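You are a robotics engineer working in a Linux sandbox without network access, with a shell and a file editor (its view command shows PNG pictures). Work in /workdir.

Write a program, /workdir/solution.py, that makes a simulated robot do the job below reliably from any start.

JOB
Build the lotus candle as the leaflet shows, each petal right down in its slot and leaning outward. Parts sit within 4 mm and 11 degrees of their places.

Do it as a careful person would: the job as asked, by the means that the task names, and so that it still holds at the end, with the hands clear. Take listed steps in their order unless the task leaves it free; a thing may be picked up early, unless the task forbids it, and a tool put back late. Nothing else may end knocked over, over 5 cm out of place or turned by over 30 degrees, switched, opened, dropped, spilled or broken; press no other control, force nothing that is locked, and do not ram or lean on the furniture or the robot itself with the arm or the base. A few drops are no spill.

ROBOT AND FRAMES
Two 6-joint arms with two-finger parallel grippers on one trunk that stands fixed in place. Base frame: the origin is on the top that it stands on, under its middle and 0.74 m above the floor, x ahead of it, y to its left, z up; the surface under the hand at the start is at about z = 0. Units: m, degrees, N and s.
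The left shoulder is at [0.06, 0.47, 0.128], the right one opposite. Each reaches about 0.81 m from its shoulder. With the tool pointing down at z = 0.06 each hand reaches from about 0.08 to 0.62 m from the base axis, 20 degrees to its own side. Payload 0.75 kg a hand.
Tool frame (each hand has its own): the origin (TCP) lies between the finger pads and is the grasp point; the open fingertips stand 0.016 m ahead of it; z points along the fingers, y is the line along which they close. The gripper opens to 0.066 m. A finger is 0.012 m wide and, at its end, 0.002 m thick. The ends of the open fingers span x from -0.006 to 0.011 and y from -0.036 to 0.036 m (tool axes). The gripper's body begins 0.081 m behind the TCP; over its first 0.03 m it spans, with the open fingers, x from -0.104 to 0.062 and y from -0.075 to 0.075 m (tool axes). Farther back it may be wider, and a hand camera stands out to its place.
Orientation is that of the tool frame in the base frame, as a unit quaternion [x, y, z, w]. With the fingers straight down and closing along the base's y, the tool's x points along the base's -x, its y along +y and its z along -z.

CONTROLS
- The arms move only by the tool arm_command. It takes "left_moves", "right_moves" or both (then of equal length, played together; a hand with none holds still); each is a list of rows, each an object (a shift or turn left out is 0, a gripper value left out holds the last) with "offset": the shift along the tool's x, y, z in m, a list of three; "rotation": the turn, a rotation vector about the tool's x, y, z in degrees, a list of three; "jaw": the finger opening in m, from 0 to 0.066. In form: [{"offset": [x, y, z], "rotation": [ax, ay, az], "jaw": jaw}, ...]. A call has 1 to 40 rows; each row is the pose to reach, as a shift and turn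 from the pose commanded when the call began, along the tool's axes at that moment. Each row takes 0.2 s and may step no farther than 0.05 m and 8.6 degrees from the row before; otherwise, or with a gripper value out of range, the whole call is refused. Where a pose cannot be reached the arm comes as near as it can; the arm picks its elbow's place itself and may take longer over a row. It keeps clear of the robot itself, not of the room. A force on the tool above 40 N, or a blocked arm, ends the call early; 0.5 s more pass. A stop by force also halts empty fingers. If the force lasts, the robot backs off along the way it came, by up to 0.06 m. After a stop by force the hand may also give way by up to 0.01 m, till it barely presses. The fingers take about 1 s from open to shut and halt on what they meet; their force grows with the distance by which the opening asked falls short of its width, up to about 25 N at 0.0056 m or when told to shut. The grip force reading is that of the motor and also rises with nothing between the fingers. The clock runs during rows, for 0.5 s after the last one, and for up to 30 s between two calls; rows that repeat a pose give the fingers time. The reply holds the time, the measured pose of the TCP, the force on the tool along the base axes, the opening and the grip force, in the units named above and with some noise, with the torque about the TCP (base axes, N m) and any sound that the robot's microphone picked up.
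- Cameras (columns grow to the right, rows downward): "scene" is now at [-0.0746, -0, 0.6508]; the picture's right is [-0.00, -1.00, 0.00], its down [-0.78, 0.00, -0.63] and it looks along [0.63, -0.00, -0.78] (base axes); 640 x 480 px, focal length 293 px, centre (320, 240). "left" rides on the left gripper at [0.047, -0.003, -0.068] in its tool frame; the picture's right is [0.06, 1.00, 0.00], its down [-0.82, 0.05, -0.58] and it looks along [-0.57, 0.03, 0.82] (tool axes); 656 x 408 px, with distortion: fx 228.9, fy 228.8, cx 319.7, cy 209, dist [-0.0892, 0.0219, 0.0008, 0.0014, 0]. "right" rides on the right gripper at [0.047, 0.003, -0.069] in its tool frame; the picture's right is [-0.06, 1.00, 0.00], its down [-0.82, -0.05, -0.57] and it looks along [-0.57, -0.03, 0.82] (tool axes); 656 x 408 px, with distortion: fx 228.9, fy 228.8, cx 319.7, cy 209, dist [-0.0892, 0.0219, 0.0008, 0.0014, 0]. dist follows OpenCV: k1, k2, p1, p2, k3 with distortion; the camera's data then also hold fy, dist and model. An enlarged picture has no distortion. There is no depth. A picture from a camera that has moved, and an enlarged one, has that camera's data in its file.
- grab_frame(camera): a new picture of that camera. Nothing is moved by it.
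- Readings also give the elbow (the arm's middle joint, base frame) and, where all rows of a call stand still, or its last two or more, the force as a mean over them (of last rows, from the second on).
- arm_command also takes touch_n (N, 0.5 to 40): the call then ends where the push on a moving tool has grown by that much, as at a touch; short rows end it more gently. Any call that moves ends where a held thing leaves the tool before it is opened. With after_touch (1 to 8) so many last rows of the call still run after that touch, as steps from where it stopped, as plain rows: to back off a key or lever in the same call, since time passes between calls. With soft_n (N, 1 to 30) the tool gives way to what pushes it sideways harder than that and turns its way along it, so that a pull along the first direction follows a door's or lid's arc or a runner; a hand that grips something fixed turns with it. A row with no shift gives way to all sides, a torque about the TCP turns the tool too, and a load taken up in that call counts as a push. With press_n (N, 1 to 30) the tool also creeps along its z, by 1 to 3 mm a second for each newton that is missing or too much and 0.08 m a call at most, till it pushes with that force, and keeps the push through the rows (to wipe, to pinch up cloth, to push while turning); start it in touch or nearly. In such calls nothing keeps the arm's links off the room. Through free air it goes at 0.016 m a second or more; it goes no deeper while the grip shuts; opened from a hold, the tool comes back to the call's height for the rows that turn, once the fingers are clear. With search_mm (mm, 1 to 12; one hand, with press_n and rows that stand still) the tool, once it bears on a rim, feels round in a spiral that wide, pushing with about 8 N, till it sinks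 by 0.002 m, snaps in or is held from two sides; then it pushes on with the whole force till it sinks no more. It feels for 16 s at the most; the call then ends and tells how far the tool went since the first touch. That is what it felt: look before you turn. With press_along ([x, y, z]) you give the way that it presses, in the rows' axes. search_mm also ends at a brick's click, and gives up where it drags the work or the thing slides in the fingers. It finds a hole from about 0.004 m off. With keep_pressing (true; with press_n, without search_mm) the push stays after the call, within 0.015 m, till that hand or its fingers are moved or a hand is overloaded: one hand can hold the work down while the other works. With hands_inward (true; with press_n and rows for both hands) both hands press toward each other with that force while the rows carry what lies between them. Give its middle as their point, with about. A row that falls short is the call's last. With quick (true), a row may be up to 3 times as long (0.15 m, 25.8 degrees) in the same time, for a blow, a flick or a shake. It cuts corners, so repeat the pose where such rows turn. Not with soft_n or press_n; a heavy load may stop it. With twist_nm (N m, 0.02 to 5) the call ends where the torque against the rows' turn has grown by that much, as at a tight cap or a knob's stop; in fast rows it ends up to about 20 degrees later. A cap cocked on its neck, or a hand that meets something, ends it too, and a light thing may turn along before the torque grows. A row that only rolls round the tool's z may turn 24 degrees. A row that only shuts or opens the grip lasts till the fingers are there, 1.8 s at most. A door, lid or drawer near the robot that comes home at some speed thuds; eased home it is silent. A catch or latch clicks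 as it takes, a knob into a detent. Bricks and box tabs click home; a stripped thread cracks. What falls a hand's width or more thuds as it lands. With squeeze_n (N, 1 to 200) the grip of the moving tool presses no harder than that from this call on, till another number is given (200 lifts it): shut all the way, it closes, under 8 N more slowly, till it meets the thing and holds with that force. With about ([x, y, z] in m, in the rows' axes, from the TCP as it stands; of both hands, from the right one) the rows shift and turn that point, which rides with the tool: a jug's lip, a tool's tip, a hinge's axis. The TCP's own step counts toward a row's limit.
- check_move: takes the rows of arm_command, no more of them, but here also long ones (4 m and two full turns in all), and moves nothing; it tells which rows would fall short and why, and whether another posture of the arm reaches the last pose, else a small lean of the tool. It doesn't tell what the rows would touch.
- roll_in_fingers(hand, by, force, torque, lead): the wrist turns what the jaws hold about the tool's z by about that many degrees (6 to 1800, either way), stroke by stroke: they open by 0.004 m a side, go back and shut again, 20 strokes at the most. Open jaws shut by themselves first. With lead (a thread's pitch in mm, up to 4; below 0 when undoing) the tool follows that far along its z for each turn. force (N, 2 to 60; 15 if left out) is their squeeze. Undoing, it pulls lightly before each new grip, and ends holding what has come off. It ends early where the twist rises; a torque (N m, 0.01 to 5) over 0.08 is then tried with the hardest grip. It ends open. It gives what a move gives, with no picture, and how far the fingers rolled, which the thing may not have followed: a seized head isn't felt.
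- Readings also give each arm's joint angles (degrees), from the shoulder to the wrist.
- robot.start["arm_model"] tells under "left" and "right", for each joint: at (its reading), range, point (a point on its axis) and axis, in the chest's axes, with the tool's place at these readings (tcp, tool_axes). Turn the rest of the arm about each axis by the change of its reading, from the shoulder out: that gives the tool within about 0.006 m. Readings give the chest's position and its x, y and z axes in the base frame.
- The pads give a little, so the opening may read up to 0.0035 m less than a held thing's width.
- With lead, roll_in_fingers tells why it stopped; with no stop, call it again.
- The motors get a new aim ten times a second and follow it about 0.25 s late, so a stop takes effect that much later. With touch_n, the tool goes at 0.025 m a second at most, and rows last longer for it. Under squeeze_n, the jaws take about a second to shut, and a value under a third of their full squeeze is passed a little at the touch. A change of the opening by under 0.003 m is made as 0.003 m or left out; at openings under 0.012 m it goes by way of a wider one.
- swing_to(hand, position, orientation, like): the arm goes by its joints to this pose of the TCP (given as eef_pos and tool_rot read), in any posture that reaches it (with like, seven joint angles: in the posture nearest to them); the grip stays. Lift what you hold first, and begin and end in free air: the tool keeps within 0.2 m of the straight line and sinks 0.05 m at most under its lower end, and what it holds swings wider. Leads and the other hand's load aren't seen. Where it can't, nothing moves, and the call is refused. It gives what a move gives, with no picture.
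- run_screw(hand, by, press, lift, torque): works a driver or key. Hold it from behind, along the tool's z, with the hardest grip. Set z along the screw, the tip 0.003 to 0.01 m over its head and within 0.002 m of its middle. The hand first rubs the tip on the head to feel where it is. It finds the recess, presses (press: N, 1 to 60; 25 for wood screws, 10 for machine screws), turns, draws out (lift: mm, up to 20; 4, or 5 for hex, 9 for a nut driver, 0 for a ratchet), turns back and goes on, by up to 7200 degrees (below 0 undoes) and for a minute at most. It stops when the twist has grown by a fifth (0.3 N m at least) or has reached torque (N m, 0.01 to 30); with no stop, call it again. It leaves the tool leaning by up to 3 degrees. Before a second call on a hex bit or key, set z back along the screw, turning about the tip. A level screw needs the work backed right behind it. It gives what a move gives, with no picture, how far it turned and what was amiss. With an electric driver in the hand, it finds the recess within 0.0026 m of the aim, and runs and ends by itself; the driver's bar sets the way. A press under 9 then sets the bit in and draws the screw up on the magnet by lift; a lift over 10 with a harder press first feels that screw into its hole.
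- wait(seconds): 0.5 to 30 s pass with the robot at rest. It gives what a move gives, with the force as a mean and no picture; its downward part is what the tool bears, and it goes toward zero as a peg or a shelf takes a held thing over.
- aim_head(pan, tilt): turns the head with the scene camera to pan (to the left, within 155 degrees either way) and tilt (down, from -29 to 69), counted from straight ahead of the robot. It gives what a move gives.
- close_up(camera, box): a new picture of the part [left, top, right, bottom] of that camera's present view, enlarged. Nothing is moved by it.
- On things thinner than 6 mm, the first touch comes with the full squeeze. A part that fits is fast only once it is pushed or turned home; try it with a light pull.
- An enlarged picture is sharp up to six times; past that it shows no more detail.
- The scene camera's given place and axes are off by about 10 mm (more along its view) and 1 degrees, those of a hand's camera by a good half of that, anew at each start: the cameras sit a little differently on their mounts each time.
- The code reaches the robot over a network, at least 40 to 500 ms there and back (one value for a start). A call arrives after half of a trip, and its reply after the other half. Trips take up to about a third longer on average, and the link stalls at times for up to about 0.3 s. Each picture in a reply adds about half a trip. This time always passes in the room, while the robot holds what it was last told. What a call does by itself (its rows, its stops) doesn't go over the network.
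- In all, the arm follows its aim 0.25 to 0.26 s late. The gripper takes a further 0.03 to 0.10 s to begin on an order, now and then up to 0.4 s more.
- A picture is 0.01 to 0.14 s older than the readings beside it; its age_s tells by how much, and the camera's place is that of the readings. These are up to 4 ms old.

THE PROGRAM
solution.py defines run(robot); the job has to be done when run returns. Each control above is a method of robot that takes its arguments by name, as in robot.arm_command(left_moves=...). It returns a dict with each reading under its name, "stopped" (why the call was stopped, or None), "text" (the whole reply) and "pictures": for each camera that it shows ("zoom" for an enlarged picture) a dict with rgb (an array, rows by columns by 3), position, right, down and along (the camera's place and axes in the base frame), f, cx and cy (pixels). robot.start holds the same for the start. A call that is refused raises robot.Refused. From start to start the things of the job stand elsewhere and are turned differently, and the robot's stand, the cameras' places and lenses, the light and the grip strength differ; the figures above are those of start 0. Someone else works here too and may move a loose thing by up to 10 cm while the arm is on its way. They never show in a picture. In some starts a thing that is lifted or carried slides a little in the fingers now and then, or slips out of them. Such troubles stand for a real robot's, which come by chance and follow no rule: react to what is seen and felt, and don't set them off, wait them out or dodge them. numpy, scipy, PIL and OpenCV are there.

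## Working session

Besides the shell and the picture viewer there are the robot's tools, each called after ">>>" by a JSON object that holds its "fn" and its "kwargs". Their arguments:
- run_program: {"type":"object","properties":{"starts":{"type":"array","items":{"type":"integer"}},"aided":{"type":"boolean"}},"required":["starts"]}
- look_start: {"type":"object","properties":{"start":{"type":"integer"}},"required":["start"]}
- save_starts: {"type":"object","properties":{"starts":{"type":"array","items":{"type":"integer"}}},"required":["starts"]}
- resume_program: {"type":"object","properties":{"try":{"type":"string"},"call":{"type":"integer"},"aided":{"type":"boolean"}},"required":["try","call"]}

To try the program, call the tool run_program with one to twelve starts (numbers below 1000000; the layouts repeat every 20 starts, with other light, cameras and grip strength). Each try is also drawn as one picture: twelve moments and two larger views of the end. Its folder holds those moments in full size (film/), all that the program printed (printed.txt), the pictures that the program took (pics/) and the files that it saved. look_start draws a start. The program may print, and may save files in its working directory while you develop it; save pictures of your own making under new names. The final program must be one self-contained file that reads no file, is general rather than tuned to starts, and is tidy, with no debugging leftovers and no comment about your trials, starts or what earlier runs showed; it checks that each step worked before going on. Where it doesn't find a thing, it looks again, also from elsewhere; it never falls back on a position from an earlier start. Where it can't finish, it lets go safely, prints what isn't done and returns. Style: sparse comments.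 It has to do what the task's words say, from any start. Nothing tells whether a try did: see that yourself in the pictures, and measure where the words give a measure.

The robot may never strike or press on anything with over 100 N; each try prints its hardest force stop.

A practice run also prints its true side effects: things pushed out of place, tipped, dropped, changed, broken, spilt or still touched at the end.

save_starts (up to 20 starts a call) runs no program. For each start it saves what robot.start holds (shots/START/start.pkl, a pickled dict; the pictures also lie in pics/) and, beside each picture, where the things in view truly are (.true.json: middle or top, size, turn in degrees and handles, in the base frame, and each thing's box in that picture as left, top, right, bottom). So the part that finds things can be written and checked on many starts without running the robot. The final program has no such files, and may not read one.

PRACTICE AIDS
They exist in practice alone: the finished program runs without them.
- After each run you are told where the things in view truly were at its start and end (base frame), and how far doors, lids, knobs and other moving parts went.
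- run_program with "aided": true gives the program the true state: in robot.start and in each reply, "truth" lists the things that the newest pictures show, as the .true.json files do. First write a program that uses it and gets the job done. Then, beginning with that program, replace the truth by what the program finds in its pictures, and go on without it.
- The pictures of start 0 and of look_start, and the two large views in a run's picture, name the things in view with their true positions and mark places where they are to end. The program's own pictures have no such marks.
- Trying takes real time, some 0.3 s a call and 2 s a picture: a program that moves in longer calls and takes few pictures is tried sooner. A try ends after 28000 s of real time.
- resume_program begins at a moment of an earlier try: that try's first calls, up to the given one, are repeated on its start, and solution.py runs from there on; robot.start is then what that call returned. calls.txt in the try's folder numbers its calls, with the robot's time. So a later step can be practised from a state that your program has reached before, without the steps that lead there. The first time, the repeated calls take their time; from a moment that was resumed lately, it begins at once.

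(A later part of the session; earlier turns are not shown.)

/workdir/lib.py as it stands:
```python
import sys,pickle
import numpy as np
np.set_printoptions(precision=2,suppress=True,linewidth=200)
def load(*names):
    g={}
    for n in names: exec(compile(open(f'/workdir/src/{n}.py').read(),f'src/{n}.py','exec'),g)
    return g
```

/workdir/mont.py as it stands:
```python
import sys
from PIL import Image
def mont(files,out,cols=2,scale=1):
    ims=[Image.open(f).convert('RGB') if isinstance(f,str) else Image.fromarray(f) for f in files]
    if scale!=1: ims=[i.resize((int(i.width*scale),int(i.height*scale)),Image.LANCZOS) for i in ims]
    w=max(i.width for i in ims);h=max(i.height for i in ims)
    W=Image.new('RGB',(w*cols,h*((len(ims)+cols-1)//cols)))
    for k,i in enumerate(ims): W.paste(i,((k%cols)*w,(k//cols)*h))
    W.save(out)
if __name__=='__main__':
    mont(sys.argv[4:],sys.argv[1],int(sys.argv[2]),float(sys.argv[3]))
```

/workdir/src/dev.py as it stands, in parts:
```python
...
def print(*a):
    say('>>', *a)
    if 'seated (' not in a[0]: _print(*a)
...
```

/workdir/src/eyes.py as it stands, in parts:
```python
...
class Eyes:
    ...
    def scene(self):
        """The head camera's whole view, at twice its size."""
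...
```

```bash
cd /workdir && cat src/job.py
```

```text
# ---------------------------------------------------------------- the job

STEPS = [[("blue", i) for i in (0, 2, 4, 6)], [("blue", i) for i in (1, 3, 5, 7)],
         [("pink", i) for i in (1, 3, 5)], [("pink", i) for i in (0, 2, 4)],
         [("white", i) for i in range(4)], [("wax", 0)]]
CLOSE = [4, 3, 2, 1, 0.6, 0.4]


class Job:
    def __init__(self, robot):
        self.link = Link(robot)
        self.arms = [Arm(self.link, side) for side in ("left", "right")]
        self.room = Room([arm.kin.shoulder * [1, 1, 0] for arm in self.arms])
        self.eyes = Eyes(self.link, self.room)
        self.held = None
        self.busy = None
        self.surveyed = None
        self.followed = False
        self.searches = 0

    # ---- moving about

    def router(self, arm, share=1.0):
        held = self.held if self.held and self.held.arm is arm else None
        points = [HAND_POINTS, finger_points(arm.opening), finger_points(arm.opening if held else JAW_OPEN - 0.012)]
        if held:
            points.append(apply(inv(held.grip.pose), held.part.shape.cloud))
        margin = 32 * MM if self.room.clutter else 15 * MM
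        return Router(arm, self.room.heights(held and held.part), np.vstack(points), share * margin)

    def travel(self, arm, goal, jaw=None, descend=True):
        """Crosses over to above the goal and, unless told not to, goes down to it."""
        if self.busy not in (None, arm):
            self.park()
        self.busy = arm
        way = next(filter(None, (self.router(arm, share).way(goal) for share in (1.0, 0.6, 0.2))), None)
        if way is None:
            raise Trouble(f"no free way for the {arm.side} arm")
        arm.follow(([way[0]], 0.7), ([way[1]], 1.0), *[([goal], 0.6)] * descend, jaw=jaw)

    def park(self):
        if self.busy:
            self.travel(self.busy, PARK)
            self.busy.swing(PARK)
            self.busy = None

    def reach(self, arm, tool):
        q = arm.solve(tool, 0.3 * DEG)
        if q is None:
            raise Trouble(f"out of the {arm.side} arm's reach")
        return q

    # ---- getting ready

    def calibrate(self):
        """Learns how the arms and cameras truly sit; tells whether the base stayed put meanwhile."""
        room, eyes = self.room, self.eyes
        scene, seen = eyes.sight_base()
        eyes.anchor(scene, seen, levelled(seen))
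        room.leaflet = find_leaflet(scene, room.base)
        calibration, before = Calibration(self.arms, room.base), room.base
        for arm in self.arms:
            options = self.router(arm, 1.1).viewpoints(room.base[:3, 3] + [0, 0, 0.04], (0.165, 0.2, 0.24), 55 * DEG)
            postures = most_different([q for q, _ in options], 14)
            for q in sorted(postures[:8], key=lambda q: q[5]) + postures[8:]:
                if calibration.count(arm) < 8 and self.router(arm, 0.6).way(q):
                    self.travel(arm, q)
                    self.sight_for(calibration, arm)
            self.park()
        scene, seen = eyes.sight_base()
        seen = max((seen @ rz(angle) for angle in (0, math.pi)), key=lambda T: T[:2, 0] @ before[:2, 0])
        stayed = norm(seen[:2, 3] - before[:2, 3]) < 2.5 * MM and abs(wrap(heading(seen) - heading(before))) < DEG
        if not stayed or min(map(calibration.count, self.arms)) < 5 or np.median(calibration.misfits()) > 4:
            return False
        eyes.anchor(scene, seen, calibration.base)
        room.leaflet = find_leaflet(scene, room.base)
        return True

    def sight_for(self, calibration, arm):
        known, model = calibration.count(arm), self.eyes.model
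        view = self.eyes.hand(arm, calibration.base[:3, 3] + [0, 0, 0.03], 0.125 if known < 3 else 0.1)
        if not known:
            view.cast = rough_cast(view.rgb)
        fit = fit_base(model, view, calibration.base, *(((-8, -4, 0, 4, 8), 35) if known < 3 else ((-2, 0, 2), 12)))
        if fit.score > 0.5:
            arm.cast = (arm.cast * known + model.colour_cast(view, fit.pose)) / (known + 1)
            calibration.add(arm, view, fit)

    # ---- looking at loose parts

    def outlooks(self, point, distances, without):
        """An arm that can look at the point, and its postures with a free line of sight."""
        heights = self.room.heights(without)
        for arm in sorted(self.arms, key=lambda arm: norm(point - arm.kin.shoulder) - 0.15 * (arm is self.busy)):
            for far in distances:
                options = self.router(arm).viewpoints(point, [far], 48 * DEG)
                free = [(q, ray) for q, ray in options
                        if heights.clearance(point - np.outer(np.linspace(0.02, far, 40), ray)) > 0]
                if len(free) > 3:
                    return arm, free
        return None, []

    def examine(self, part):
        """Finds from two sides how a loose part lies."""
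        room, point = self.room, part.middle
        arm, options = self.outlooks(point, (0.15, 0.19, 0.24, 0.3), part)
        missed = self.eyes.missed(part)
        options = options[missed % 3::3] if missed and len(options) > 8 else options
        views, rays = [], []
        for _ in range(2 if options else 0):
            def awkward(option):
                apart = min([math.acos(min(1.0, option[1] @ ray)) for ray in rays], default=0.0)
                wanted = abs(apart - 45 * DEG) if rays else abs(math.acos(-option[1][2]) - (15 + 10 * missed) * DEG)
                return wanted + 0.12 * np.abs(option[0] - arm.q).max()

            q, ray = min(options, key=awkward)
            self.travel(arm, q, jaw=JAW_OPEN)
            views.append(self.eyes.hand(arm, point, 0.06))
            rays.append(ray)
        room.parts.remove(part)
        found = views and self.eyes.identify(views, part.shape, point)
        if not found:
            self.eyes.phantoms.append(part)
            raise Trouble(f"no {NAMES[part.shape.kind]} where one was seen")
        found.failures = part.failures
        self.eyes.adopt(found)

    def search(self, shape):
        """Looks over the table with the hands for parts that the head camera does not see."""
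        room, centre = self.room, self.room.base[:3, 3] + [0, 0, 0.05]
        grid = [np.array([x, y, 0.03]) for x in (0.12, 0.3, 0.48) for y in (-0.5, -0.3, -0.1, 0.1, 0.3, 0.5)]
        edges = [] if room.leaflet is None else apply(room.leaflet, [[0.06, 0.25, 0.02], [0.06, -0.25, 0.02]])
        for point in [centre, *edges, *sorted(grid, key=lambda p: (p[1] < 0, norm(p - centre)))]:
            arm, options = self.outlooks(point, (0.22, 0.28), None)
            if options:
                q, _ = min(options, key=lambda option: option[1][2] + 0.03 * np.abs(option[0] - arm.q).max())
                self.travel(arm, q, jaw=JAW_OPEN)
                found = Finder(self.eyes.hand(arm, point, 0.15), shape, room, room.parts).parts()
                fresh = [part for part, score in found if score > 0.4 and all(
                    norm(part.middle - other.middle) > 0.02 for other in room.parts if other.shape is shape)]
                if fresh:
                    room.parts.append(fresh[0])
                    return True
        return False

    # ---- picking up

    def fetch(self, hop):
        arm, part, grip, room = hop.arm, hop.part, hop.grip, self.room
        part.pose = hop.source
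        tool = part.pose @ grip.pose
        postures = [self.reach(arm, T) for T in (tool @ shift(z=-STANDOFF), tool)]
        if min(leeway(arm, q, grip.opening) for q in postures) < DOUBT:
            self.travel(arm, postures[0], jaw=grip.opening, descend=False)
            if arm.would_fall_short(postures):
                room.vain.append(tool)
                return
        part.failures += 1
        self.travel(arm, postures[0], jaw=grip.opening)
        fit = self.last_look(arm, part)
        if fit.score < 0.55:
            part.racked = part.examined = False
            print(f"The {NAMES[part.shape.kind]} is not as expected; looking again.")
            return
        slip = apply(fit.pose, part.shape.middle) - part.middle
        if norm(slip[:2]) > (6 if part.racked else 3.5) * MM or gap(part.pose, fit.pose)[1] > 8 * DEG:
            part.pose, part.examined = room.settled(part, fit.pose), True
            return
        planned, tool = tool, fit.pose @ grip.pose
        try:
            self.grasp(hop, fit.pose, tool)
        except Trouble:
            room.vain.append(planned)
            part.racked = part.examined = False
            raise
        arm.glide(moved(arm.pose, [0, 0, 22 * MM]), 0.2)
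        racked, part.racked = part.racked, False
        if not racked:
            self.see_held()

    def last_look(self, arm, part):
        prior = Prior(part.pose, [5, 5, 2], [1.5, 1.5, 6], shift(*part.middle))
        return self.eyes.fit_part(self.eyes.hand(arm, part.middle, 0.042), part, prior, [6, 5] + CLOSE, part.racked)

    def grasp(self, hop, source, tool):
        arm, part = hop.arm, hop.part
        near = arm.line(tool @ shift(z=-22 * MM))
        arm.follow((near, 0.4), (arm.line(tool, near[-1]), 0.2))
        arm.settle(tool, (1.5 if part.racked else 0.8) * MM)
        if gap(arm.pose, tool)[0] < 5 * MM:
            self.held = Hop(hop.cost, arm, part, source, hop.grip.at(inv(source) @ arm.pose), hop.goal)
            arm.set_jaw(0.0, squeeze_n=200)
            if -7 * MM < arm.opening - hop.grip.width < 3 * MM:
                return
            self.held = None
            arm.set_jaw(hop.grip.opening)
        arm.glide(arm.pose @ shift(z=-STANDOFF), 0.3)
        raise Trouble(f"the grip missed the {NAMES[part.shape.kind]}")

    def see_held(self, wide=True, sunk=False):
        """Finds how the part lies in the fingers, and returns the view."""
        arm, part, grip = self.held.arm, self.held.part, self.held.grip
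        if arm.opening < 5 * MM:
            raise Trouble(f"the {NAMES[part.shape.kind]} has left the fingers")
        part.pose = arm.pose @ inv(grip.pose)
        view = self.eyes.hand(arm, apply(part.pose, part.shape.middle * 0.45), 0.046, holding=True)
        pivot = arm.pose @ shift(*apply(inv(grip.pose), grip.contacts.mean(0)))
        best = None
        for angle in (0, 18, -18, 36, -36, 60, -60, 90, -90):
            guess = pivot @ ry(angle * DEG) @ inv(pivot) @ part.pose
            wide = wide or best is not None
            prior = Prior(guess, 3, [6, 14 if wide else 5, 6], pivot)
            fit = self.eyes.fit_part(view, part, prior, [6] * wide + CLOSE, sunk)
            best = fit if best is None or fit.score > best.score + 0.05 else best
            if best.score > 0.58:
                break
        if best.score > 0.4:
            part.pose = best.pose
            self.held.grip = grip.at(inv(best.pose) @ arm.pose)
        return view

    def push(self, part, arm, tool, offset):
        """Pushes a part that no grip fits into the open."""
        self.room.vain.append(tool)
        postures = [self.reach(arm, T) for T in (tool @ shift(z=-STANDOFF), tool, moved(tool, offset))]
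        self.travel(arm, postures[0], jaw=FORK, descend=False)
        if arm.would_fall_short(postures):
            return
        self.travel(arm, postures[0])
        fit = self.last_look(arm, part)
        if fit.score > 0.55:
            tool = moved(tool, apply(fit.pose, part.shape.middle) - part.middle)
        part.examined, self.surveyed = False, None
        arm.glide(tool, 0.2)
        arm.settle(tool, MM)
        arm.glide(moved(tool, offset), 0.12, learn=False)
        arm.glide(moved(tool, offset - 6 * MM * unit(offset)), 0.2)
        arm.glide(moved(arm.pose, [0, 0, STANDOFF]), 0.3)

    def make_room(self, part):
        """Frees a part that no grip fits, by pushing it or taking a neighbour away; tells whether it could."""
        planner = Planner(self.room, self.arms, lenient=True)
        part.failures += 1
        push = planner.push(part)
        if push and part.failures % 4:
            self.push(part, *push)
            return True
        others = [other for other in self.room.parts if other is not part and not other.slot]
        for other in sorted(others, key=lambda other: norm(other.middle - part.middle)):
            if norm(other.middle - part.middle) < 0.11:
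                hop = planner.detour(other, self.room.free_slots(other.shape.kind)[:1])
                if hop:
                    self.fetch(hop)
                    return True
        return bool(push)

    # ---- putting down

    def deliver(self, slots):
        arm, part, grip = self.held.arm, self.held.part, self.held.grip
        planner = Planner(self.room, self.arms, lenient=True)
        slots = [slot for slot in slots if slot[0] == part.shape.kind]
        wanted = [self.held.goal] if self.held.goal in slots else slots
        options = [(*planner.seating(arm, grip, slot, part), slot) for slot in slots]
        cost, turned, slot = min(options, key=lambda option: option[0] + DETOUR * (option[2] not in wanted),
                                 default=(NEVER, None, None))
        if cost < NEVER and (slot in wanted or self.held.goal is None):
            return self.seat(slot, turned)
        for planner in (Planner(self.room, self.arms), planner):
            pose = planner.laying(arm, part, grip, wanted or self.room.free_slots(part.shape.kind)[:1])[1]
            if pose is not None:
                return self.lay(pose)
        if cost < NEVER:
            return self.seat(slot, turned)
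        self.set_down()

    def seat(self, slot, turned):
        arm, part, room = self.held.arm, self.held.part, self.room
        depth = part.shape.depth

        def tool_at(height, base, nudge=0.0):
            return room.seat(slot, base) @ shift(0, nudge, depth + height) @ turned @ self.held.grip.pose

        self.travel(arm, self.reach(arm, tool_at(HOVER, room.base)), descend=False)
        planned = self.held.grip
        self.see_held()
        if gap(planned.pose, self.held.grip.pose)[1] > 6 * DEG or gap(planned.pose, self.held.grip.pose)[0] > 5 * MM:
            return
        followed, self.followed = self.followed, False
        if not self.eyes.base_in_place(arm) and not followed:
            return self.follow_base()
        hover = self.reach(arm, tool_at(HOVER, room.base))
        arm.follow(([hover], 0.5), (arm.line(tool_at(5 * MM, room.base), hover), 0.25))
        for nudge in (0, 0, 0.9 * MM, -0.9 * MM):
            base = self.line_up(partial(tool_at, nudge=nudge))
            arm.glide(tool_at(-depth - 1.5 * MM, base, nudge), 0.08, learn=False)
            self.see_held(wide=False, sunk=True)
            if room.sits(part.pose, room.seat(slot, base), 1.5 * MM):
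                break
            arm.glide(moved(arm.pose, [0, 0, max(room.seat(slot, base)[2, 3] + depth + 6 * MM - part.pose[2, 3], MM)]), 0.15)
        else:
            arm.glide(moved(arm.pose, [0, 0, HOVER - 6 * MM]), 0.2)
            self.held.goal = None
            raise Trouble(f"the {NAMES[slot[0]]} does not go into its slot")
        self.let_go()
        part.examined = True
        prior = Prior(part.pose, 2, 4)
        fit = self.eyes.fit_part(self.eyes.hand(arm, part.middle, 0.042), part, prior, CLOSE[1:], sunk=True)
        part.pose = room.base @ inv(base) @ fit.pose
        if fit.score > 0.4 and room.sits(part.pose, room.seat(slot), 2 * MM):
            part.slot, part.failures = slot, 0
            print(f"The {NAMES[slot[0]]} is seated ({len(room.seated)} of {sum(NEEDED.values())}).")
        else:
            part.examined = False

    def line_up(self, tool_at):
        """Brings the part's foot right over the slot; returns the base as the hand sees it."""
        arm, part, base = self.held.arm, self.held.part, self.room.base
        for _ in range(4):
            fit = self.eyes.fit_slots(self.see_held(wide=False))
            if fit.score > 0.4 and fit.count > 15:
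                base = fit.pose
            goal = tool_at(3 * MM, base)
            miss = apply(goal @ inv(self.held.grip.pose), np.zeros(3)) - part.pose[:3, 3]
            if norm(miss[:2]) < 0.55 * MM and gap(goal, arm.pose)[1] < 2 * DEG:
                break
            arm.glide(goal, 0.2)
            arm.settle(goal, 0.5 * MM, (1, 1, 0.2))
            if norm(miss[:2]) < 2 * MM and norm((arm.pose - goal)[:2, 3]) < 0.5 * MM:
                break
        return base

    def follow_base(self):
        print("The base is not where it was; looking for it.")
        arm = self.held.arm
        aside = shift(0.27, 0.8 * arm.kin.shoulder[1], 0.17) @ DOWN
        self.travel(arm, self.reach(arm, aside))
        self.eyes.track_base(self.eyes.scene())
        self.followed = True

    def let_go(self):
        arm, opening = self.held.arm, self.held.grip.opening
        self.held = None
        arm.set_jaw(opening)
        back = arm.pose @ shift(z=-STANDOFF)
        arm.glide(back if arm.allows(arm.kin.inverse(back, arm.q), 0.0) else arm.pose @ shift(z=-STANDOFF / 2), 0.3)

    def lay(self, pose):
        arm, part, planned = self.held.arm, self.held.part, self.held.grip
        self.travel(arm, self.reach(arm, moved(pose, [0, 0, STANDOFF]) @ planned.pose))
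        self.see_held()
        if gap(planned.pose, self.held.grip.pose)[1] > 6 * DEG:
            return
        tool = pose @ planned.pose
        lowest = apply(tool @ inv(self.held.grip.pose), part.shape.corners)[..., 2].min()
        arm.glide(moved(tool, [0, 0, max(0.0, 0.3 * MM - lowest)]), 0.2)
        self.let_go()
        rested = part.shape.resting(rz(math.atan2(-pose[0, 1], pose[1, 1])) @ ry(part.shape.rest))
        part.pose = moved(rested, apply(pose, part.shape.middle) * [1, 1, 0])
        part.examined = gap(part.pose, pose)[1] < 20 * DEG

    def set_down(self):
        """Lowers whatever is held onto a free spot, as it hangs."""
        arm, part, grip = self.held.arm, self.held.part, self.held.grip
        planner = Planner(self.room, self.arms, lenient=True)
        points = np.vstack([apply(inv(grip.pose), part.shape.cloud), finger_points(grip.opening)])
        for spot, yaw in itertools.product(planner.free_spots(part), range(0, 360, 30)):
            tool = shift(*spot) @ rz(yaw * DEG) @ DOWN
            tool = moved(tool, [0, 0, MM - apply(tool, points)[:, 2].min()])
            if planner.strain(arm, tool, grip, STANDOFF, part) < NEVER:
                self.travel(arm, self.reach(arm, moved(tool, [0, 0, STANDOFF])))
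                arm.glide(tool, 0.2)
                self.let_go()
                part.pose, part.examined = moved(part.shape.resting(ry(part.shape.rest)), spot), False
                return
        raise Trouble("no free spot on the table")

    # ---- the whole

    def open_slots(self):
        """The free slots of the present step, and those of later steps with the same kind of part."""
        steps = [free for step in STEPS for free in [[slot for slot in step if slot not in self.room.seated]] if free]
        slots = steps[0] if steps else []
        return slots, [slot for step in steps[1:] for slot in step if slot[0] == slots[0][0]]

    def advance(self):
        """Takes the next step; tells whether anything is left to try."""
        slots, later = self.open_slots()
        kind = slots[0][0] if slots else "done"
        if self.held:
            self.deliver(slots)
            return True
        if self.surveyed != kind:
            self.park()
            self.eyes.survey()
            self.surveyed = kind
            return True
        if not slots:
            return False
        parts = [part for part in self.room.parts if part.shape.kind == kind and not part.slot]
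        unsure = [part for part in parts if not (part.racked or part.examined)]
        if unsure:
            self.examine(min(unsure, key=lambda part: norm(part.middle - (self.busy or self.arms[0]).pose[:3, 3])))
            return True
        hop = Planner(self.room, self.arms).next_hop(slots, later)
        hop = hop or Planner(self.room, self.arms, lenient=True).next_hop(slots, later)
        if hop:
            self.fetch(hop)
            return True
        self.searches += 1
        if self.searches > 14:
            return False
        return any(self.make_room(part) for part in parts) or self.search(SHAPES[kind])

    def recover(self):
        """Backs off upward after a stop and makes sure of what the hand holds."""
        arm = self.busy
        if arm:
            router = self.router(arm)
            height = min(apply(arm.pose, router.points)[:, 2].min() + 0.04, CRUISE)
            arm.follow(([router.lifted(arm.q, height)], 0.3), learn=False)
            arm.swing(arm.q)
        if self.held and self.held.arm.opening < 5 * MM:
            self.room.parts.remove(self.held.part)
            self.held = None

    def build(self):
        for arm in self.arms:
            arm.swing(PARK)
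        if not any(self.calibrate() for _ in range(3)):
            raise Trouble("the arms could not be calibrated")
        troubles, shaken = 0, False
        for _ in range(200):
            try:
                if shaken:
                    self.recover()
                    shaken = False
                if not self.advance():
                    return
            except (Trouble, self.link.robot.Refused) as trouble:
                print(f"Trouble: {trouble}")
                troubles, shaken, self.surveyed = troubles + 1, True, None
                if troubles > 15:
                    raise

    def finish(self):
        if self.held:
            self.set_down()
        self.park()


def run(robot):
    job = Job(robot)
    for stage in (job.build, job.finish):
        try:
            stage()
        except (Trouble, robot.Refused) as trouble:
            print(f"Giving up: {trouble}")
    missing = [f"{NAMES[kind]} {index + 1}" for step in STEPS for kind, index in step if (kind, index) not in job.room.seated]
    print("Not seated: " + ", ".join(missing) if missing else "The lotus candle is built.")
```

```bash
cd /workdir && cat rr.py sv.py t17.py t19.py st.py t5.py; ls runs | head -80; ls runs/022_start4; cat runs/022_start4/dev.txt | cut -c1-220 | head -120
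```

```text
# helpers: rebuild room/arms from a logged run
from lib import *
import glob,collections,time
globals().update(load('geo','kin','view','base','shape','room','find','arm','calib','plan','route','eyes'))
from mont import mont
def getlog(run): return pickle.load(open(glob.glob(f'/workdir/runs/{run}*/log.pkl')[0],'rb'))
def getview(e):
    p=dict(e['p']);p['rgb']=cv2.imdecode(p['rgb'],1)[...,::-1].copy();v=View(p,e['view'],e['cast'])
    if 'covered' in e: v.covered=cv2.imdecode(e['covered'],0)
    return v,p['rgb']
class R: pass
def mkarms(s,d=None):
    r=R();r.start=pickle.load(open(f'/workdir/shots/{s%20}/start.pkl','rb'));link=Link(r);arms=[Arm(link,h) for h in('left','right')]
    if d:
        for a in arms: a.offset,a.mount,a.cast=d['arms'][a.side][:3]
    return arms
def mkroom(e,arms):
    room=Room([a.kin.shoulder*[1,1,0] for a in arms]);room.base,room.racks,room.leaflet=e['base'],list(e['racks']),e['leaflet'];room.clutter=0.
    for k,P,rk,sl,ex in e['parts']:
        p=Part(SHAPES[k],P,rk);p.slot,p.examined=sl,ex;room.parts.append(p)
    return room
def sh(T): return '[%.1f %.1f %.1f|%.1f %.1f %.1f]' % (*(T[:3, 3] * 1e3), *(Rotation.from_matrix(T[:3, :3]).as_euler('ZYX') / DEG))
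# sv.py run n n n ... : draws logged views with their fits
from lib import *
import glob
globals().update(load('geo','kin','view','base','shape','room'))
from mont import mont
def getlog(run): return pickle.load(open(glob.glob(f'/workdir/runs/{run}*/log.pkl')[0],'rb'))
def getview(e):
    p=dict(e['p']);p['rgb']=cv2.imdecode(p['rgb'],1)[...,::-1].copy();v=View(p,e['view'],e['cast'])
    if 'covered' in e: v.covered=cv2.imdecode(e['covered'],0)
    return v,p['rgb']
if __name__=='__main__':
    d=getlog(sys.argv[1]);ims=[]
    for n in sys.argv[2:]:
        e=d['log'][int(n)];v,im=getview(e)
        cv2.drawContours(im,cv2.findContours(v.covered,1,1)[0],-1,(255,0,255),1)
        for k,P in e['fits']:
            if k=='base':
                for u in v.project(BaseModel().upper,P): cv2.circle(im,tuple(int(x) for x in u.clip(-99,9999)),1,(255,0,0),-1)
            else: cv2.drawContours(im,cv2.findContours(SHAPES[k].mask(v,P),0,1)[0],-1,(255,255,0),1)
        cv2.putText(im,n,(5,20),0,.7,(255,0,0),2);ims.append(cv2.resize(im,(640,640*im.shape[0]//im.shape[1]),interpolation=cv2.INTER_AREA))
    mont(ims,'v/a.png',min(len(ims),3 if len(ims)>4 else 2),.75 if len(ims)>4 else 1)
# re-run identify on logged view pairs
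from rr import *
import re
for run in sys.argv[1:]:
  for f in sorted(glob.glob(f'/workdir/runs/{run}/dev.txt')):
    d=pickle.load(open(f.replace('dev.txt','log.pkl'),'rb'));s=int(re.search(r'start(\d+)',f).group(1));arms=mkarms(s,d);L=open(f).read().split('\n')
    for i,l in enumerate(L):
        m=re.search(r'identify \d+s \[(\d+), (\d+)\] (.*)',l)
        if not m: continue
        ns=[int(m.group(1)),int(m.group(2))];vs=[getview(d['log'][n])[0] for n in ns];room=mkroom(d['log'][ns[0]]['room'],arms);ey=Eyes(arms[0].link,room)
        p=min([p for p in room.parts if not p.slot and not p.examined and not p.racked],key=lambda p:sum(norm(v.project(p.middle)-v.size/2) for v in vs));room.parts.remove(p)
        sc=[];o=Finder.part_at
        def pa(self,*a):
            r=o(self,*a);sc.append(round(r[1],2));return r
        Finder.part_at=pa;t=time.time();r=ey.identify(vs,p.shape,p.middle);Finder.part_at=o
        print(s,ns,p.shape.kind,L[i-1][-4:],m.group(3),'->',[float(x) for x in sc],r and (sh(r.pose),r.racked),'%.1fs'%(time.time()-t))
from rr import *
d=getlog('022_start17');arms=mkarms(17,d);room=mkroom(d['log'][85]['room'],arms);arm=arms[1]
for m in d['moves']:
    if 258<m['call']<272: print(m['call'],np.round(m['start']/DEG),[np.round(l[-1]/DEG) for l in m['legs']])
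m=[m for m in d['moves'] if m['call']==262][0];goal=[m for m in d['moves'] if m['call']==268][0]['goal']
Arm.q=property(lambda s:m['start'])
held=min(room.parts,key=lambda p:norm(p.middle-arm.pose[:3,3]))
pts=np.vstack([HAND_POINTS,finger_points(.015),apply(inv(arm.pose)@held.pose,held.shape.cloud)])
r=Router(arm,room.heights(held),pts,15*MM)
t=time.time();F=list(r.exits(arm.q));L=list(r.exits(goal));print(len(F),len(L),time.time()-t)
for a in F[:3]+F[-1:]:
    b=L[0];print(np.round(a/DEG),np.round(b/DEG),r.clearance(r.roomy,a,b))
    for q in np.linspace(a,b,9):
        P=np.vstack([apply(arm.kin.forward(q),pts),arm_points(arm,q)]);c=P[:,2]-r.roomy.at(P);print('   ',np.round(arm.kin.forward(q)[:3,3]*1e3),round(c.min(),3),np.round(P[c.argmin()]*1e3))
    break
# st.py RUN... : insertion statistics from dev.txt
import sys,glob,re,numpy as np
rows=[]
for run in sys.argv[1:]:
  for f in sorted(glob.glob(f'/workdir/runs/{run}*/dev.txt')):
    L=open(f).read().split('\n');slot=None;first=[];rel=False;fails=[];after=[]
    for l in L:
        m=re.search(r"seat \('(\w+)', (\d)\)",l)
        if m: slot=m.group(1)[0:2]+m.group(2);n=0;rel=False
        if 'jaw' in l and slot: rel=True
        if 'plan' in l or 'examine' in l: slot=None
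        m=re.search(r'sits (\w+) \[(.*)\]',l)
        if m and slot:
            v=[float(x) for x in re.split('[ |]',m.group(2))]
            if not rel:
                n+=1
                if n==1: first.append(m.group(1)=='True')
                if m.group(1)!='True': fails.append((slot,v[:3],v[4]))
            else:
                after.append(v)
                if m.group(1)!='True': fails.append((slot+' after',v[:3],v[4]))
    a=np.array(after)
    print(f.split('/')[3],'first',sum(first),len(first),'after sd',a.std(0).round(2),'max',np.abs(a[:,:3]).max(0))
    for x in fails: print('    ',x)
from lib import *
import time,glob
t0=time.time()
globals().update(load('geo','kin','view','base','shape','room','find','arm','plan'))
print('load',time.time()-t0,{k:(len(g),len(SEATING_GRIPS[k])) for k,g in GRIPS.items()},len(FINGER_POINTS),len(HAND_POINTS))
class R: pass
STEPS = [[("blue", i) for i in (0, 2, 4, 6)], [("blue", i) for i in (1, 3, 5, 7)],[("pink", i) for i in (1, 3, 5)], [("pink", i) for i in (0, 2, 4)],[("white", i) for i in range(4)], [("wax", 0)]]
for s in map(int,sys.argv[1:]):
    r=R();r.start=pickle.load(open(f'shots/{s}/start.pkl','rb'));link=Link(r);arms=[Arm(link,h) for h in('left','right')]
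    parts,racks,leaf,B=pickle.load(open(f'v/room{s}.pkl','rb'))
    room=Room([a.kin.shoulder*[1,1,0] for a in arms]);room.base,room.racks,room.leaflet=B,racks,leaf
    room.parts=[Part(SHAPES[k],P,rk) for k,P,rk in parts if abs(P[1,3])<.6]
    room.clutter=0.
    for p in room.parts:p.examined=True
    print('start',s,B[:2,3]*1e3);out=[];t0=time.time()
    for n in range(24):
        todo=[[x for x in st if x not in room.seated] for st in STEPS];todo=[t for t in todo if t]
        if not todo:break
        slots=todo[0];later=[x for t in todo[1:] for x in t if x[0]==slots[0][0]]
        pl=Planner(room,arms);h=pl.next_hop(slots,later) or (pl:=Planner(room,arms,True)).next_hop(slots,later)
        if h is None: out.append('STUCK %s %s'%(slots,[np.round(p.middle*1e3) for p in room.parts if not p.slot and p.shape.kind==slots[0][0]]));break
        tag='%s%s%s p%d k%.1f c%.1f'%(h.arm.side[0].upper(),'r' if h.part.racked else 'o','>%s%d'%(h.slot[0][0],h.slot[1]) if h.slot else '>T',h.grip.pitch/DEG,h.grip.cost,h.cost)
        if h.slot: h.part.slot=h.slot;h.part.pose=room.seat(h.slot)
        else:
            c,P=pl.laying(h.arm,h.part,h.grip,[h.goal] if h.goal else slots);sh=h.part.shape;m=apply(P,sh.middle)
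            h.part.pose=shift(m[0],m[1])@rz(math.atan2(-P[0,1],P[1,1]))@sh.resting(ry(sh.rest));h.part.racked=False;tag+=' (%d,%d)'%(m[0]*1e3,m[1]*1e3)
        if h.cost>1.5 or not h.slot: out.append(tag)
    print('  ',' | '.join(out),'%.0fs'%(time.time()-t0))
002_start0
003_start0
004_start0
005_start0
005_start5
006_start5
007_start5
008_start5
009_start5
010_start5
011_start5
012_start5
013_start10
013_start15
013_start16
013_start18
013_start3
013_start4
014_start0
015_start0
016_start0
017_start10
017_start16
018_start16
019_start10
019_start16
020_start16
021_start1
021_start16
021_start18
021_start3
022_start11
022_start12
022_start13
022_start14
022_start15
022_start17
022_start2
022_start4
022_start6
022_start7
022_start8
022_start9
calls.txt
dev.txt
film
film.png
log.pkl
pics
printed.txt
solution.py
  16.9 #10   v2 cal left 0.79 [ 0.1  0.4  0.2 -0.3 -3.4  0.6] misfit 0.3
  21.4 #12   v3 cal left 0.87 [-0.1  0.2 -0.2  0.4 -3.  -0.3] misfit 0.4
  26.6 #14   v4 cal left 0.80 [-0.1  0.1 -0.1  0.4 -3.2 -0.3] misfit 1.0
  31.7 #16   v5 cal left 0.77 [-0.1  0.2 -0.2  0.5 -3.2 -0.3] misfit 1.0
  35.1 #18   v6 cal left 0.75 [-0.1  0.1 -0.1  0.5 -3.2 -0.3] misfit 1.4
  39.2 #20   v7 cal left 0.88 [-0.1  0.1 -0.1  0.5 -3.2 -0.3] misfit 1.4
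  43.9 #22   v8 cal left 0.84 [-0.1  0.1 -0.1  0.5 -3.2 -0.3] misfit 1.4
  47.3 #24   v9 cal left 0.84 [-0.1  0.2 -0.1  0.5 -3.2 -0.3] misfit 1.4
  62.6 #29   v10 cal right 0.77 [ 0.2  0.4  0.6 -0.8 -1.2 -1. ] misfit 1.4
  66.0 #31   v11 cal right 0.82 [-0.3  0.6 -0.6  0.5 -0.8 -2.7] misfit 1.4
  70.3 #33   v12 cal right 0.85 [-0.6  0.5 -0.8  0.6 -0.3 -3.1] misfit 1.3
  75.5 #35   v13 cal right 0.82 [-0.7  0.5 -0.9  0.4 -0.4 -3.1] misfit 1.3
  80.7 #37   v14 cal right 0.80 [-0.6  0.5 -0.9  0.4 -0.4 -3. ] misfit 1.3
  84.5 #39   v15 cal right 0.89 [-0.6  0.5 -0.9  0.4 -0.4 -3. ] misfit 1.3
  90.2 #41   v16 cal right 0.85 [-0.6  0.5 -0.9  0.4 -0.4 -3. ] misfit 1.3
  94.7 #43   v17 cal right 0.85 [-0.6  0.5 -0.9  0.4 -0.4 -3. ] misfit 1.2
 101.1 #50 calibrated True [342.8 5.5 0.0|-5.6 0.0 0.0]
 101.1 #55   v21 base 0.81 n378 [-0.0 -0.0 -0.0|-0.0 -0.0 -0.0]
 101.1 #55 survey 2s v21 2 blR(415,196) blR(274,185) blR(277,255) blR(280,325) blR(347,252) blR(344,182) blL(396,383) blL(552,213) piR(179,-306) piR(201,-373) piR(224,-218) piR(245,-284) piR(267,-351) piR(157,-240) whR(2
 101.1 #55 examine 
 116.2 #59    part_at 0.98
 116.2 #59 identify 0s [22, 23] ('[384.3 422.9 1.6|-76.0 53.0 -0.5]', False)
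 116.2 #59 examine 
 130.7 #63    part_at 0.00
 130.7 #63    part_at 0.03
 130.7 #63 identify 2s [24, 25] None
 130.7 #63 >> Trouble: no blue petal where one was seen
 130.7 #63 recover 
 140.8 #72   v27 base 0.81 n378 [-0.0 0.0 -0.0|-0.0 -0.0 -0.0]
 140.8 #72 survey 2s v27 2 blR(415,196) blR(274,185) blR(277,255) blR(280,325) blR(347,252) blR(344,182) blL(394,385) piR(179,-306) piR(201,-373) piR(224,-218) piR(245,-284) piR(267,-351) piR(157,-240) whR(298,-239) whR(
 140.8 #72 plan 4s left R [395.1 197.9 8.0|-3.2 3.5 -0.2]->('blue', 4) p-10 k0.0 c0.0 open13
 152.5 #74   v28 part 0.99 n71 [-1.2 0.2 -0.4|0.1 -0.2 0.5]
 156.6 #76   jaw 0.0 -> 39.8
 158.6 #77   glide miss [ 0.4 -0.9 -1.9]
 158.6 #77 seat ('blue', 4)
 165.2 #79   v29 part 0.99 n75 [0.5 0.1 0.2|-0.3 -2.8 -0.3]
 165.2 #80   v30 base 0.80 n123 [0.4 -0.5 -0.0|-0.1 0.1 -0.0]
 168.6 #82   v31 part 0.80 n76 [0.1 0.0 0.0|0.1 0.5 0.0]
 168.6 #82   v31 base 0.82 n130 [0.4 -0.3 -0.0|-0.1 -0.0 -0.0]
 174.0 #86   v32 part 0.96 n57 [-0.1 -0.1 0.0|0.6 0.1 0.9]
 174.0 #86   sits True [0.4 0.8 -0.1|0.8 0.2 0.8]
 176.1 #87   jaw 54.0 -> 53.8
 178.2 #88   glide miss [ 1.  1. -3.]
 178.2 #89   v33 part 0.94 n71 [1.1 -0.1 -1.0|-0.5 2.6 -0.6]
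 178.2 #89   sits True [-0.2 0.7 -0.3|0.3 2.8 0.3]
 178.2 #89 >> The blue petal is seated (1 of 19).
 178.2 #89 plan 5s left R [254.4 186.4 7.9|-2.5 3.3 -0.3]->('blue', 0) p-19 k0.0 c0.1 open13
 190.4 #91   v34 part 1.00 n57 [-1.2 -1.0 0.3|0.1 0.1 -0.4]
 196.1 #94   jaw 0.0 -> 39.8
 198.2 #95 seat ('blue', 0)
 201.7 #97   v35 part 0.97 n79 [0.0 0.9 0.1|-1.2 -1.0 0.5]
 201.7 #98   v36 base 0.58 n59 [-0.0 0.3 0.1|0.0 -0.0 0.0]
 205.2 #100   v37 part 0.92 n79 [-0.0 0.0 0.1|-0.2 0.1 -0.1]
 205.2 #100   v37 base 0.92 n96 [-0.2 0.3 -0.2|-0.0 0.2 0.0]
 208.1 #101   glide miss [0.1 0.  2.6]
 208.1 #102   v38 part 0.97 n59 [0.0 -0.0 0.1|-0.0 0.7 -0.1]
 208.1 #102   sits True [-0.3 -0.2 1.5|-0.1 0.8 0.0]
 209.7 #103   jaw 54.0 -> 53.8
 211.8 #104   glide miss [ 0.7 -0.1 -2. ]
 211.8 #105   v39 part 1.00 n67 [1.4 0.1 -2.2|0.0 2.3 -0.2]
 211.8 #105   sits True [-0.3 -0.1 0.0|-0.1 3.1 -0.1]
 211.8 #105 >> The blue petal is seated (2 of 19).
 211.8 #105 plan 3s left R [257.5 256.6 7.8|-3.1 3.1 -0.6]->('blue', 2) p-10 k0.0 c0.2 open13
 219.6 #107   v40 part 1.00 n60 [-1.0 -0.6 0.5|0.1 0.2 -0.3]
 225.2 #110   jaw 0.0 -> 39.8
 227.1 #111 seat ('blue', 2)
 232.3 #113   v41 part 0.99 n67 [-0.3 0.4 -0.3|-0.6 -0.9 0.7]
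 232.3 #114   v42 base 0.85 n106 [-0.4 -0.5 -0.2|-0.0 0.0 -0.1]
 235.6 #116   v43 part 0.85 n75 [0.1 0.0 -0.0|-0.1 0.6 -0.1]
 235.6 #116   v43 base 0.82 n116 [-0.3 -0.6 -0.2|-0.2 0.1 -0.1]
 243.4 #122   v44 part 0.89 n57 [0.1 0.0 0.2|-0.1 1.7 -0.3]
 243.4 #122   sits True [-0.2 -0.4 -0.2|-0.1 1.5 -0.3]
 245.9 #123   jaw 54.0 -> 53.8
 248.0 #125   v45 part 0.96 n71 [1.2 0.0 -0.6|0.2 1.8 0.3]
 248.0 #125   sits True [-0.2 -0.4 -0.2|0.1 3.4 0.0]
 248.0 #125 >> The blue petal is seated (3 of 19).
 248.0 #125 plan 3s left L [384.3 422.9 1.6|-76.0 53.0 -0.5]->('blue', 6) p-29 k0.0 c1.1 open13
 260.0 #128   v46 part 1.00 n87 [0.7 0.1 -1.0|0.0 -0.6 -0.0]
 266.7 #132   jaw 0.0 -> 39.8
 268.6 #134   v47 part 1.00 n83 [0.2 -0.5 0.3|-0.0 -0.0 0.2]
 268.6 #134 seat ('blue', 6)
 273.7 #136   v48 part 0.96 n85 [1.4 -0.1 -3.6|-0.0 -2.8 -0.1]
 273.7 #137   v49 base 0.25 n9 [1.7 0.9 0.0|-0.0 0.0 -0.0]
 273.7 #138   v50 base 0.81 n519 [0.4 0.2 -0.5|0.1 -0.0 -0.0]
 277.4 #140   v51 part 0.85 n82 [0.0 0.0 0.1|-0.2 0.9 -0.1]
 277.4 #140   v51 base 0.89 n82 [0.2 0.4 -0.2|0.1 0.0 0.1]
 279.1 #141   glide miss [-0.2  0.7 -4.1]
 280.4 #142   glide miss [ 0.4  1.  -3.1]
 282.9 #145   v52 part 0.98 n82 [-0.0 -0.0 -0.2|0.0 -0.8 0.0]
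 282.9 #145   v52 base 0.88 n86 [0.4 0.2 -0.3|0.1 -0.0 0.0]
 284.6 #146   glide miss [-0.7  1.1  2.3]
 285.9 #147   glide miss [-0.2 -0.3  2.7]
 289.7 #150   v53 part 0.95 n62 [-0.0 -0.0 0.1|0.2 1.6 0.2]
 289.7 #150   sits True [-0.1 -0.4 -0.0|0.1 1.5 0.2]
 291.4 #151   jaw 54.0 -> 53.8
 293.5 #153   v54 part 1.00 n67 [0.5 -0.0 -0.6|-0.3 1.2 -0.4]
 293.5 #153   sits True [-0.3 -0.5 -0.2|-0.2 2.7 -0.2]
 293.5 #153 >> The blue petal is seated (4 of 19).
 293.5 #153 plan 0s left R [260.5 326.9 7.7|-4.5 3.0 -0.9]->('blue', 1) p-10 k0.0 c0.0 open13
 298.7 #155   v55 part 1.00 n71 [-1.3 -0.5 0.3|0.2 0.2 0.8]
 302.9 #157   glide miss [ 1.8 -1.4  2.4]
 304.2 #158   glide miss [-1.9  0.5 -1.1]
 305.5 #159   glide miss [ 1.6 -2.1  1.3]
 307.3 #160   jaw 0.0 -> 39.8
 309.3 #161   glide miss [ 0.6 -1.   1.7]
 309.3 #161 seat ('blue', 1)
 313.3 #163   v56 part 0.93 n76 [0.4 -2.1 0.0|3.8 -0.3 0.4]
 313.3 #164   v57 base 0.87 n194 [-0.5 0.0 -0.2|-0.1 0.2 0.1]
 316.7 #166   v58 part 0.86 n77 [0.0 -0.0 -0.0|0.1 0.2 0.2]
 316.7 #166   v58 base 0.87 n55 [-0.6 -0.2 -0.2|-0.1 0.0 -0.1]
 319.5 #168   v59 part 0.90 n58 [0.1 -0.0 0.0|-0.1 1.9 -0.0]
 319.5 #168   sits True [-0.2 -0.4 -0.1|-0.1 1.6 0.1]
 322.0 #169   jaw 54.0 -> 53.8
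 324.1 #171   v60 part 1.00 n71 [0.9 -0.1 -0.4|0.8 1.9 1.0]
 324.1 #171   sits True [-0.4 -0.3 0.1|0.7 3.5 1.0]
 324.1 #171 >> The blue petal is seated (5 of 19).
 324.1 #171 plan 0s left R [327.4 253.5 7.8|-3.1 3.3 -0.5]->('blue', 3) p-10 k0.0 c0.0 open13
 329.0 #173   v61 part 1.00 n71 [-1.3 -0.1 0.1|0.1 -0.1 -0.2]
 332.9 #175   jaw 0.0 -> 39.8
 334.8 #176   glide miss [ 1.4 -1.1  1.4]
```

```bash
cd /workdir && python sv.py 022_start4 21 24 25 27; grep -n "survey\|identify\|Trouble\|search" runs/022_start4/dev.txt | cut -c1-200 | tail -30; python - <<'E'
import json,glob
for s in range(20):
    t=json.load(open(glob.glob(f'/workdir/shots/{s}/pics/*scene.true.json')[0]))
    if s==4: print(json.dumps(t)[:1500])
E
```

```text
224: 614.5 #324 >> Trouble: no blue petal where one was seen
227: 626.2 #334 survey 2s v118 2 piR(179,-306) piR(224,-218) piR(245,-284) piR(201,-373) piR(267,-351) piR(157,-240) whR(298,-239) whR(281,-189) whR(315,-289) whR(331,-339) waL(191,-66) seated 7
230: 626.2 #334 search 
234: 643.2 #340 identify 2s [120, 121] None
235: 643.2 #340 >> Trouble: no blue petal where one was seen
238: 653.6 #350 survey 2s v124 2 piR(179,-306) piR(224,-218) piR(245,-284) piR(201,-373) piR(267,-351) piR(157,-240) whR(298,-239) whR(281,-189) whR(315,-289) whR(331,-339) waL(191,-66) seated 7
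241: 653.6 #350 search 
245: 671.9 #356 identify 2s [126, 127] None
246: 671.9 #356 >> Trouble: no blue petal where one was seen
249: 682.4 #366 survey 2s v130 2 piR(201,-373) piR(224,-218) piR(245,-284) piR(179,-306) piR(267,-351) piR(157,-240) whR(298,-239) whR(281,-189) whR(315,-289) whR(331,-339) waL(191,-66) seated 7
252: 682.4 #366 search 
256: 710.5 #374 identify 3s [133, 134] None
257: 710.5 #374 >> Trouble: no blue petal where one was seen
260: 722.0 #384 survey 2s v137 2 piR(179,-306) piR(201,-373) piR(224,-218) piR(245,-284) piR(267,-351) piR(157,-240) whR(298,-239) whR(281,-189) whR(315,-289) whR(331,-339) waL(191,-66) seated 7
263: 722.0 #384 search 
267: 740.1 #390 identify 2s [139, 140] None
268: 740.1 #390 >> Trouble: no blue petal where one was seen
271: 752.2 #400 survey 2s v143 2 piR(223,-218) piR(245,-284) piR(179,-306) piR(201,-373) piR(267,-351) piR(157,-240) whR(298,-239) whR(281,-189) whR(315,-289) whR(331,-339) waL(191,-66) seated 7
274: 752.2 #400 search 
278: 769.9 #406 identify 2s [145, 146] None
279: 769.9 #406 >> Trouble: no blue petal where one was seen
282: 780.1 #416 survey 2s v149 2 piR(179,-306) piR(224,-218) piR(245,-284) piR(267,-351) piR(201,-373) piR(157,-240) whR(298,-239) whR(281,-189) whR(315,-289) whR(331,-339) waL(191,-66) seated 7
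285: 780.1 #416 search 
289: 797.3 #422 identify 2s [151, 152] None
290: 797.3 #422 >> Trouble: no blue petal where one was seen
293: 807.3 #432 survey 2s v155 2 piR(179,-306) piR(224,-218) piR(245,-284) piR(201,-373) piR(267,-351) piR(157,-240) whR(298,-239) whR(281,-189) whR(315,-289) whR(331,-339) waL(191,-66) seated 7
296: 807.3 #432 search 
300: 827.8 #438 identify 2s [157, 158] None
301: 827.8 #438 >> Trouble: no blue petal where one was seen
304: 838.1 #448 survey 2s v161 2 piR(179,-306) piR(224,-218) piR(245,-284) piR(201,-373) piR(267,-351) piR(157,-240) whR(298,-239) whR(281,-189) whR(315,-289) whR(331,-339) waL(191,-66) seated 7
{"time_s": 0.0, "things": [{"name": "lotus base", "centre": [0.333, 0.007, 0.026], "size": [0.218, 0.218, 0.052], "yaw": -95.0, "tilt": 0, "foot_top_z": [0.0, 0.052], "box": [276, 192, 347, 253]}, {"name": "lotus petal", "centre": [0.27, 0.327, 0.035], "size": [0.041, 0.043, 0.056], "yaw": -92.0, "tilt": 4, "foot_top_z": [0.006, 0.064], "box": [189, 224, 205, 246]}, {"name": "lotus petal", "centre": [0.267, 0.257, 0.035], "size": [0.041, 0.043, 0.056], "yaw": -92.0, "tilt": 4, "foot_top_z": [0.006, 0.064], "box": [214, 224, 229, 246]}, {"name": "lotus petal", "centre": [0.264, 0.187, 0.035], "size": [0.041, 0.043, 0.056], "yaw": -92.0, "tilt": 4, "foot_top_z": [0.006, 0.064], "box": [239, 225, 254, 246]}, {"name": "lotus petal", "centre": [0.382, 0.392, 0.002], "size": [0.041, 0.043, 0.056], "yaw": -165.0, "tilt": 54, "foot_top_z": [-0.032, 0.036], "box": [178, 204, 198, 216]}, {"name": "lotus petal", "centre": [0.337, 0.254, 0.035], "size": [0.041, 0.043, 0.056], "yaw": -92.0, "tilt": 4, "foot_top_z": [0.006, 0.064], "box": [220, 204, 234, 225]}, {"name": "lotus petal", "centre": [0.334, 0.184, 0.035], "size": [0.041, 0.043, 0.056], "yaw":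 -92.0, "tilt": 4, "foot_top_z": [0.006, 0.064], "box": [244, 205, 258, 226]}, {"name": "lotus petal", "centre": [0.552, 0.226, 0.004], "size": [0.041, 0.043, 0.056], "yaw": 179.0, "tilt": 51, "foot_top_z": [-0.031, 0.038], "box": [239, 164, 254, 174]}, {"name": "lotus petal", "centre": [0.405, 0.199, 0.035], "size": [0.041, 0.043, 0.056], 
```

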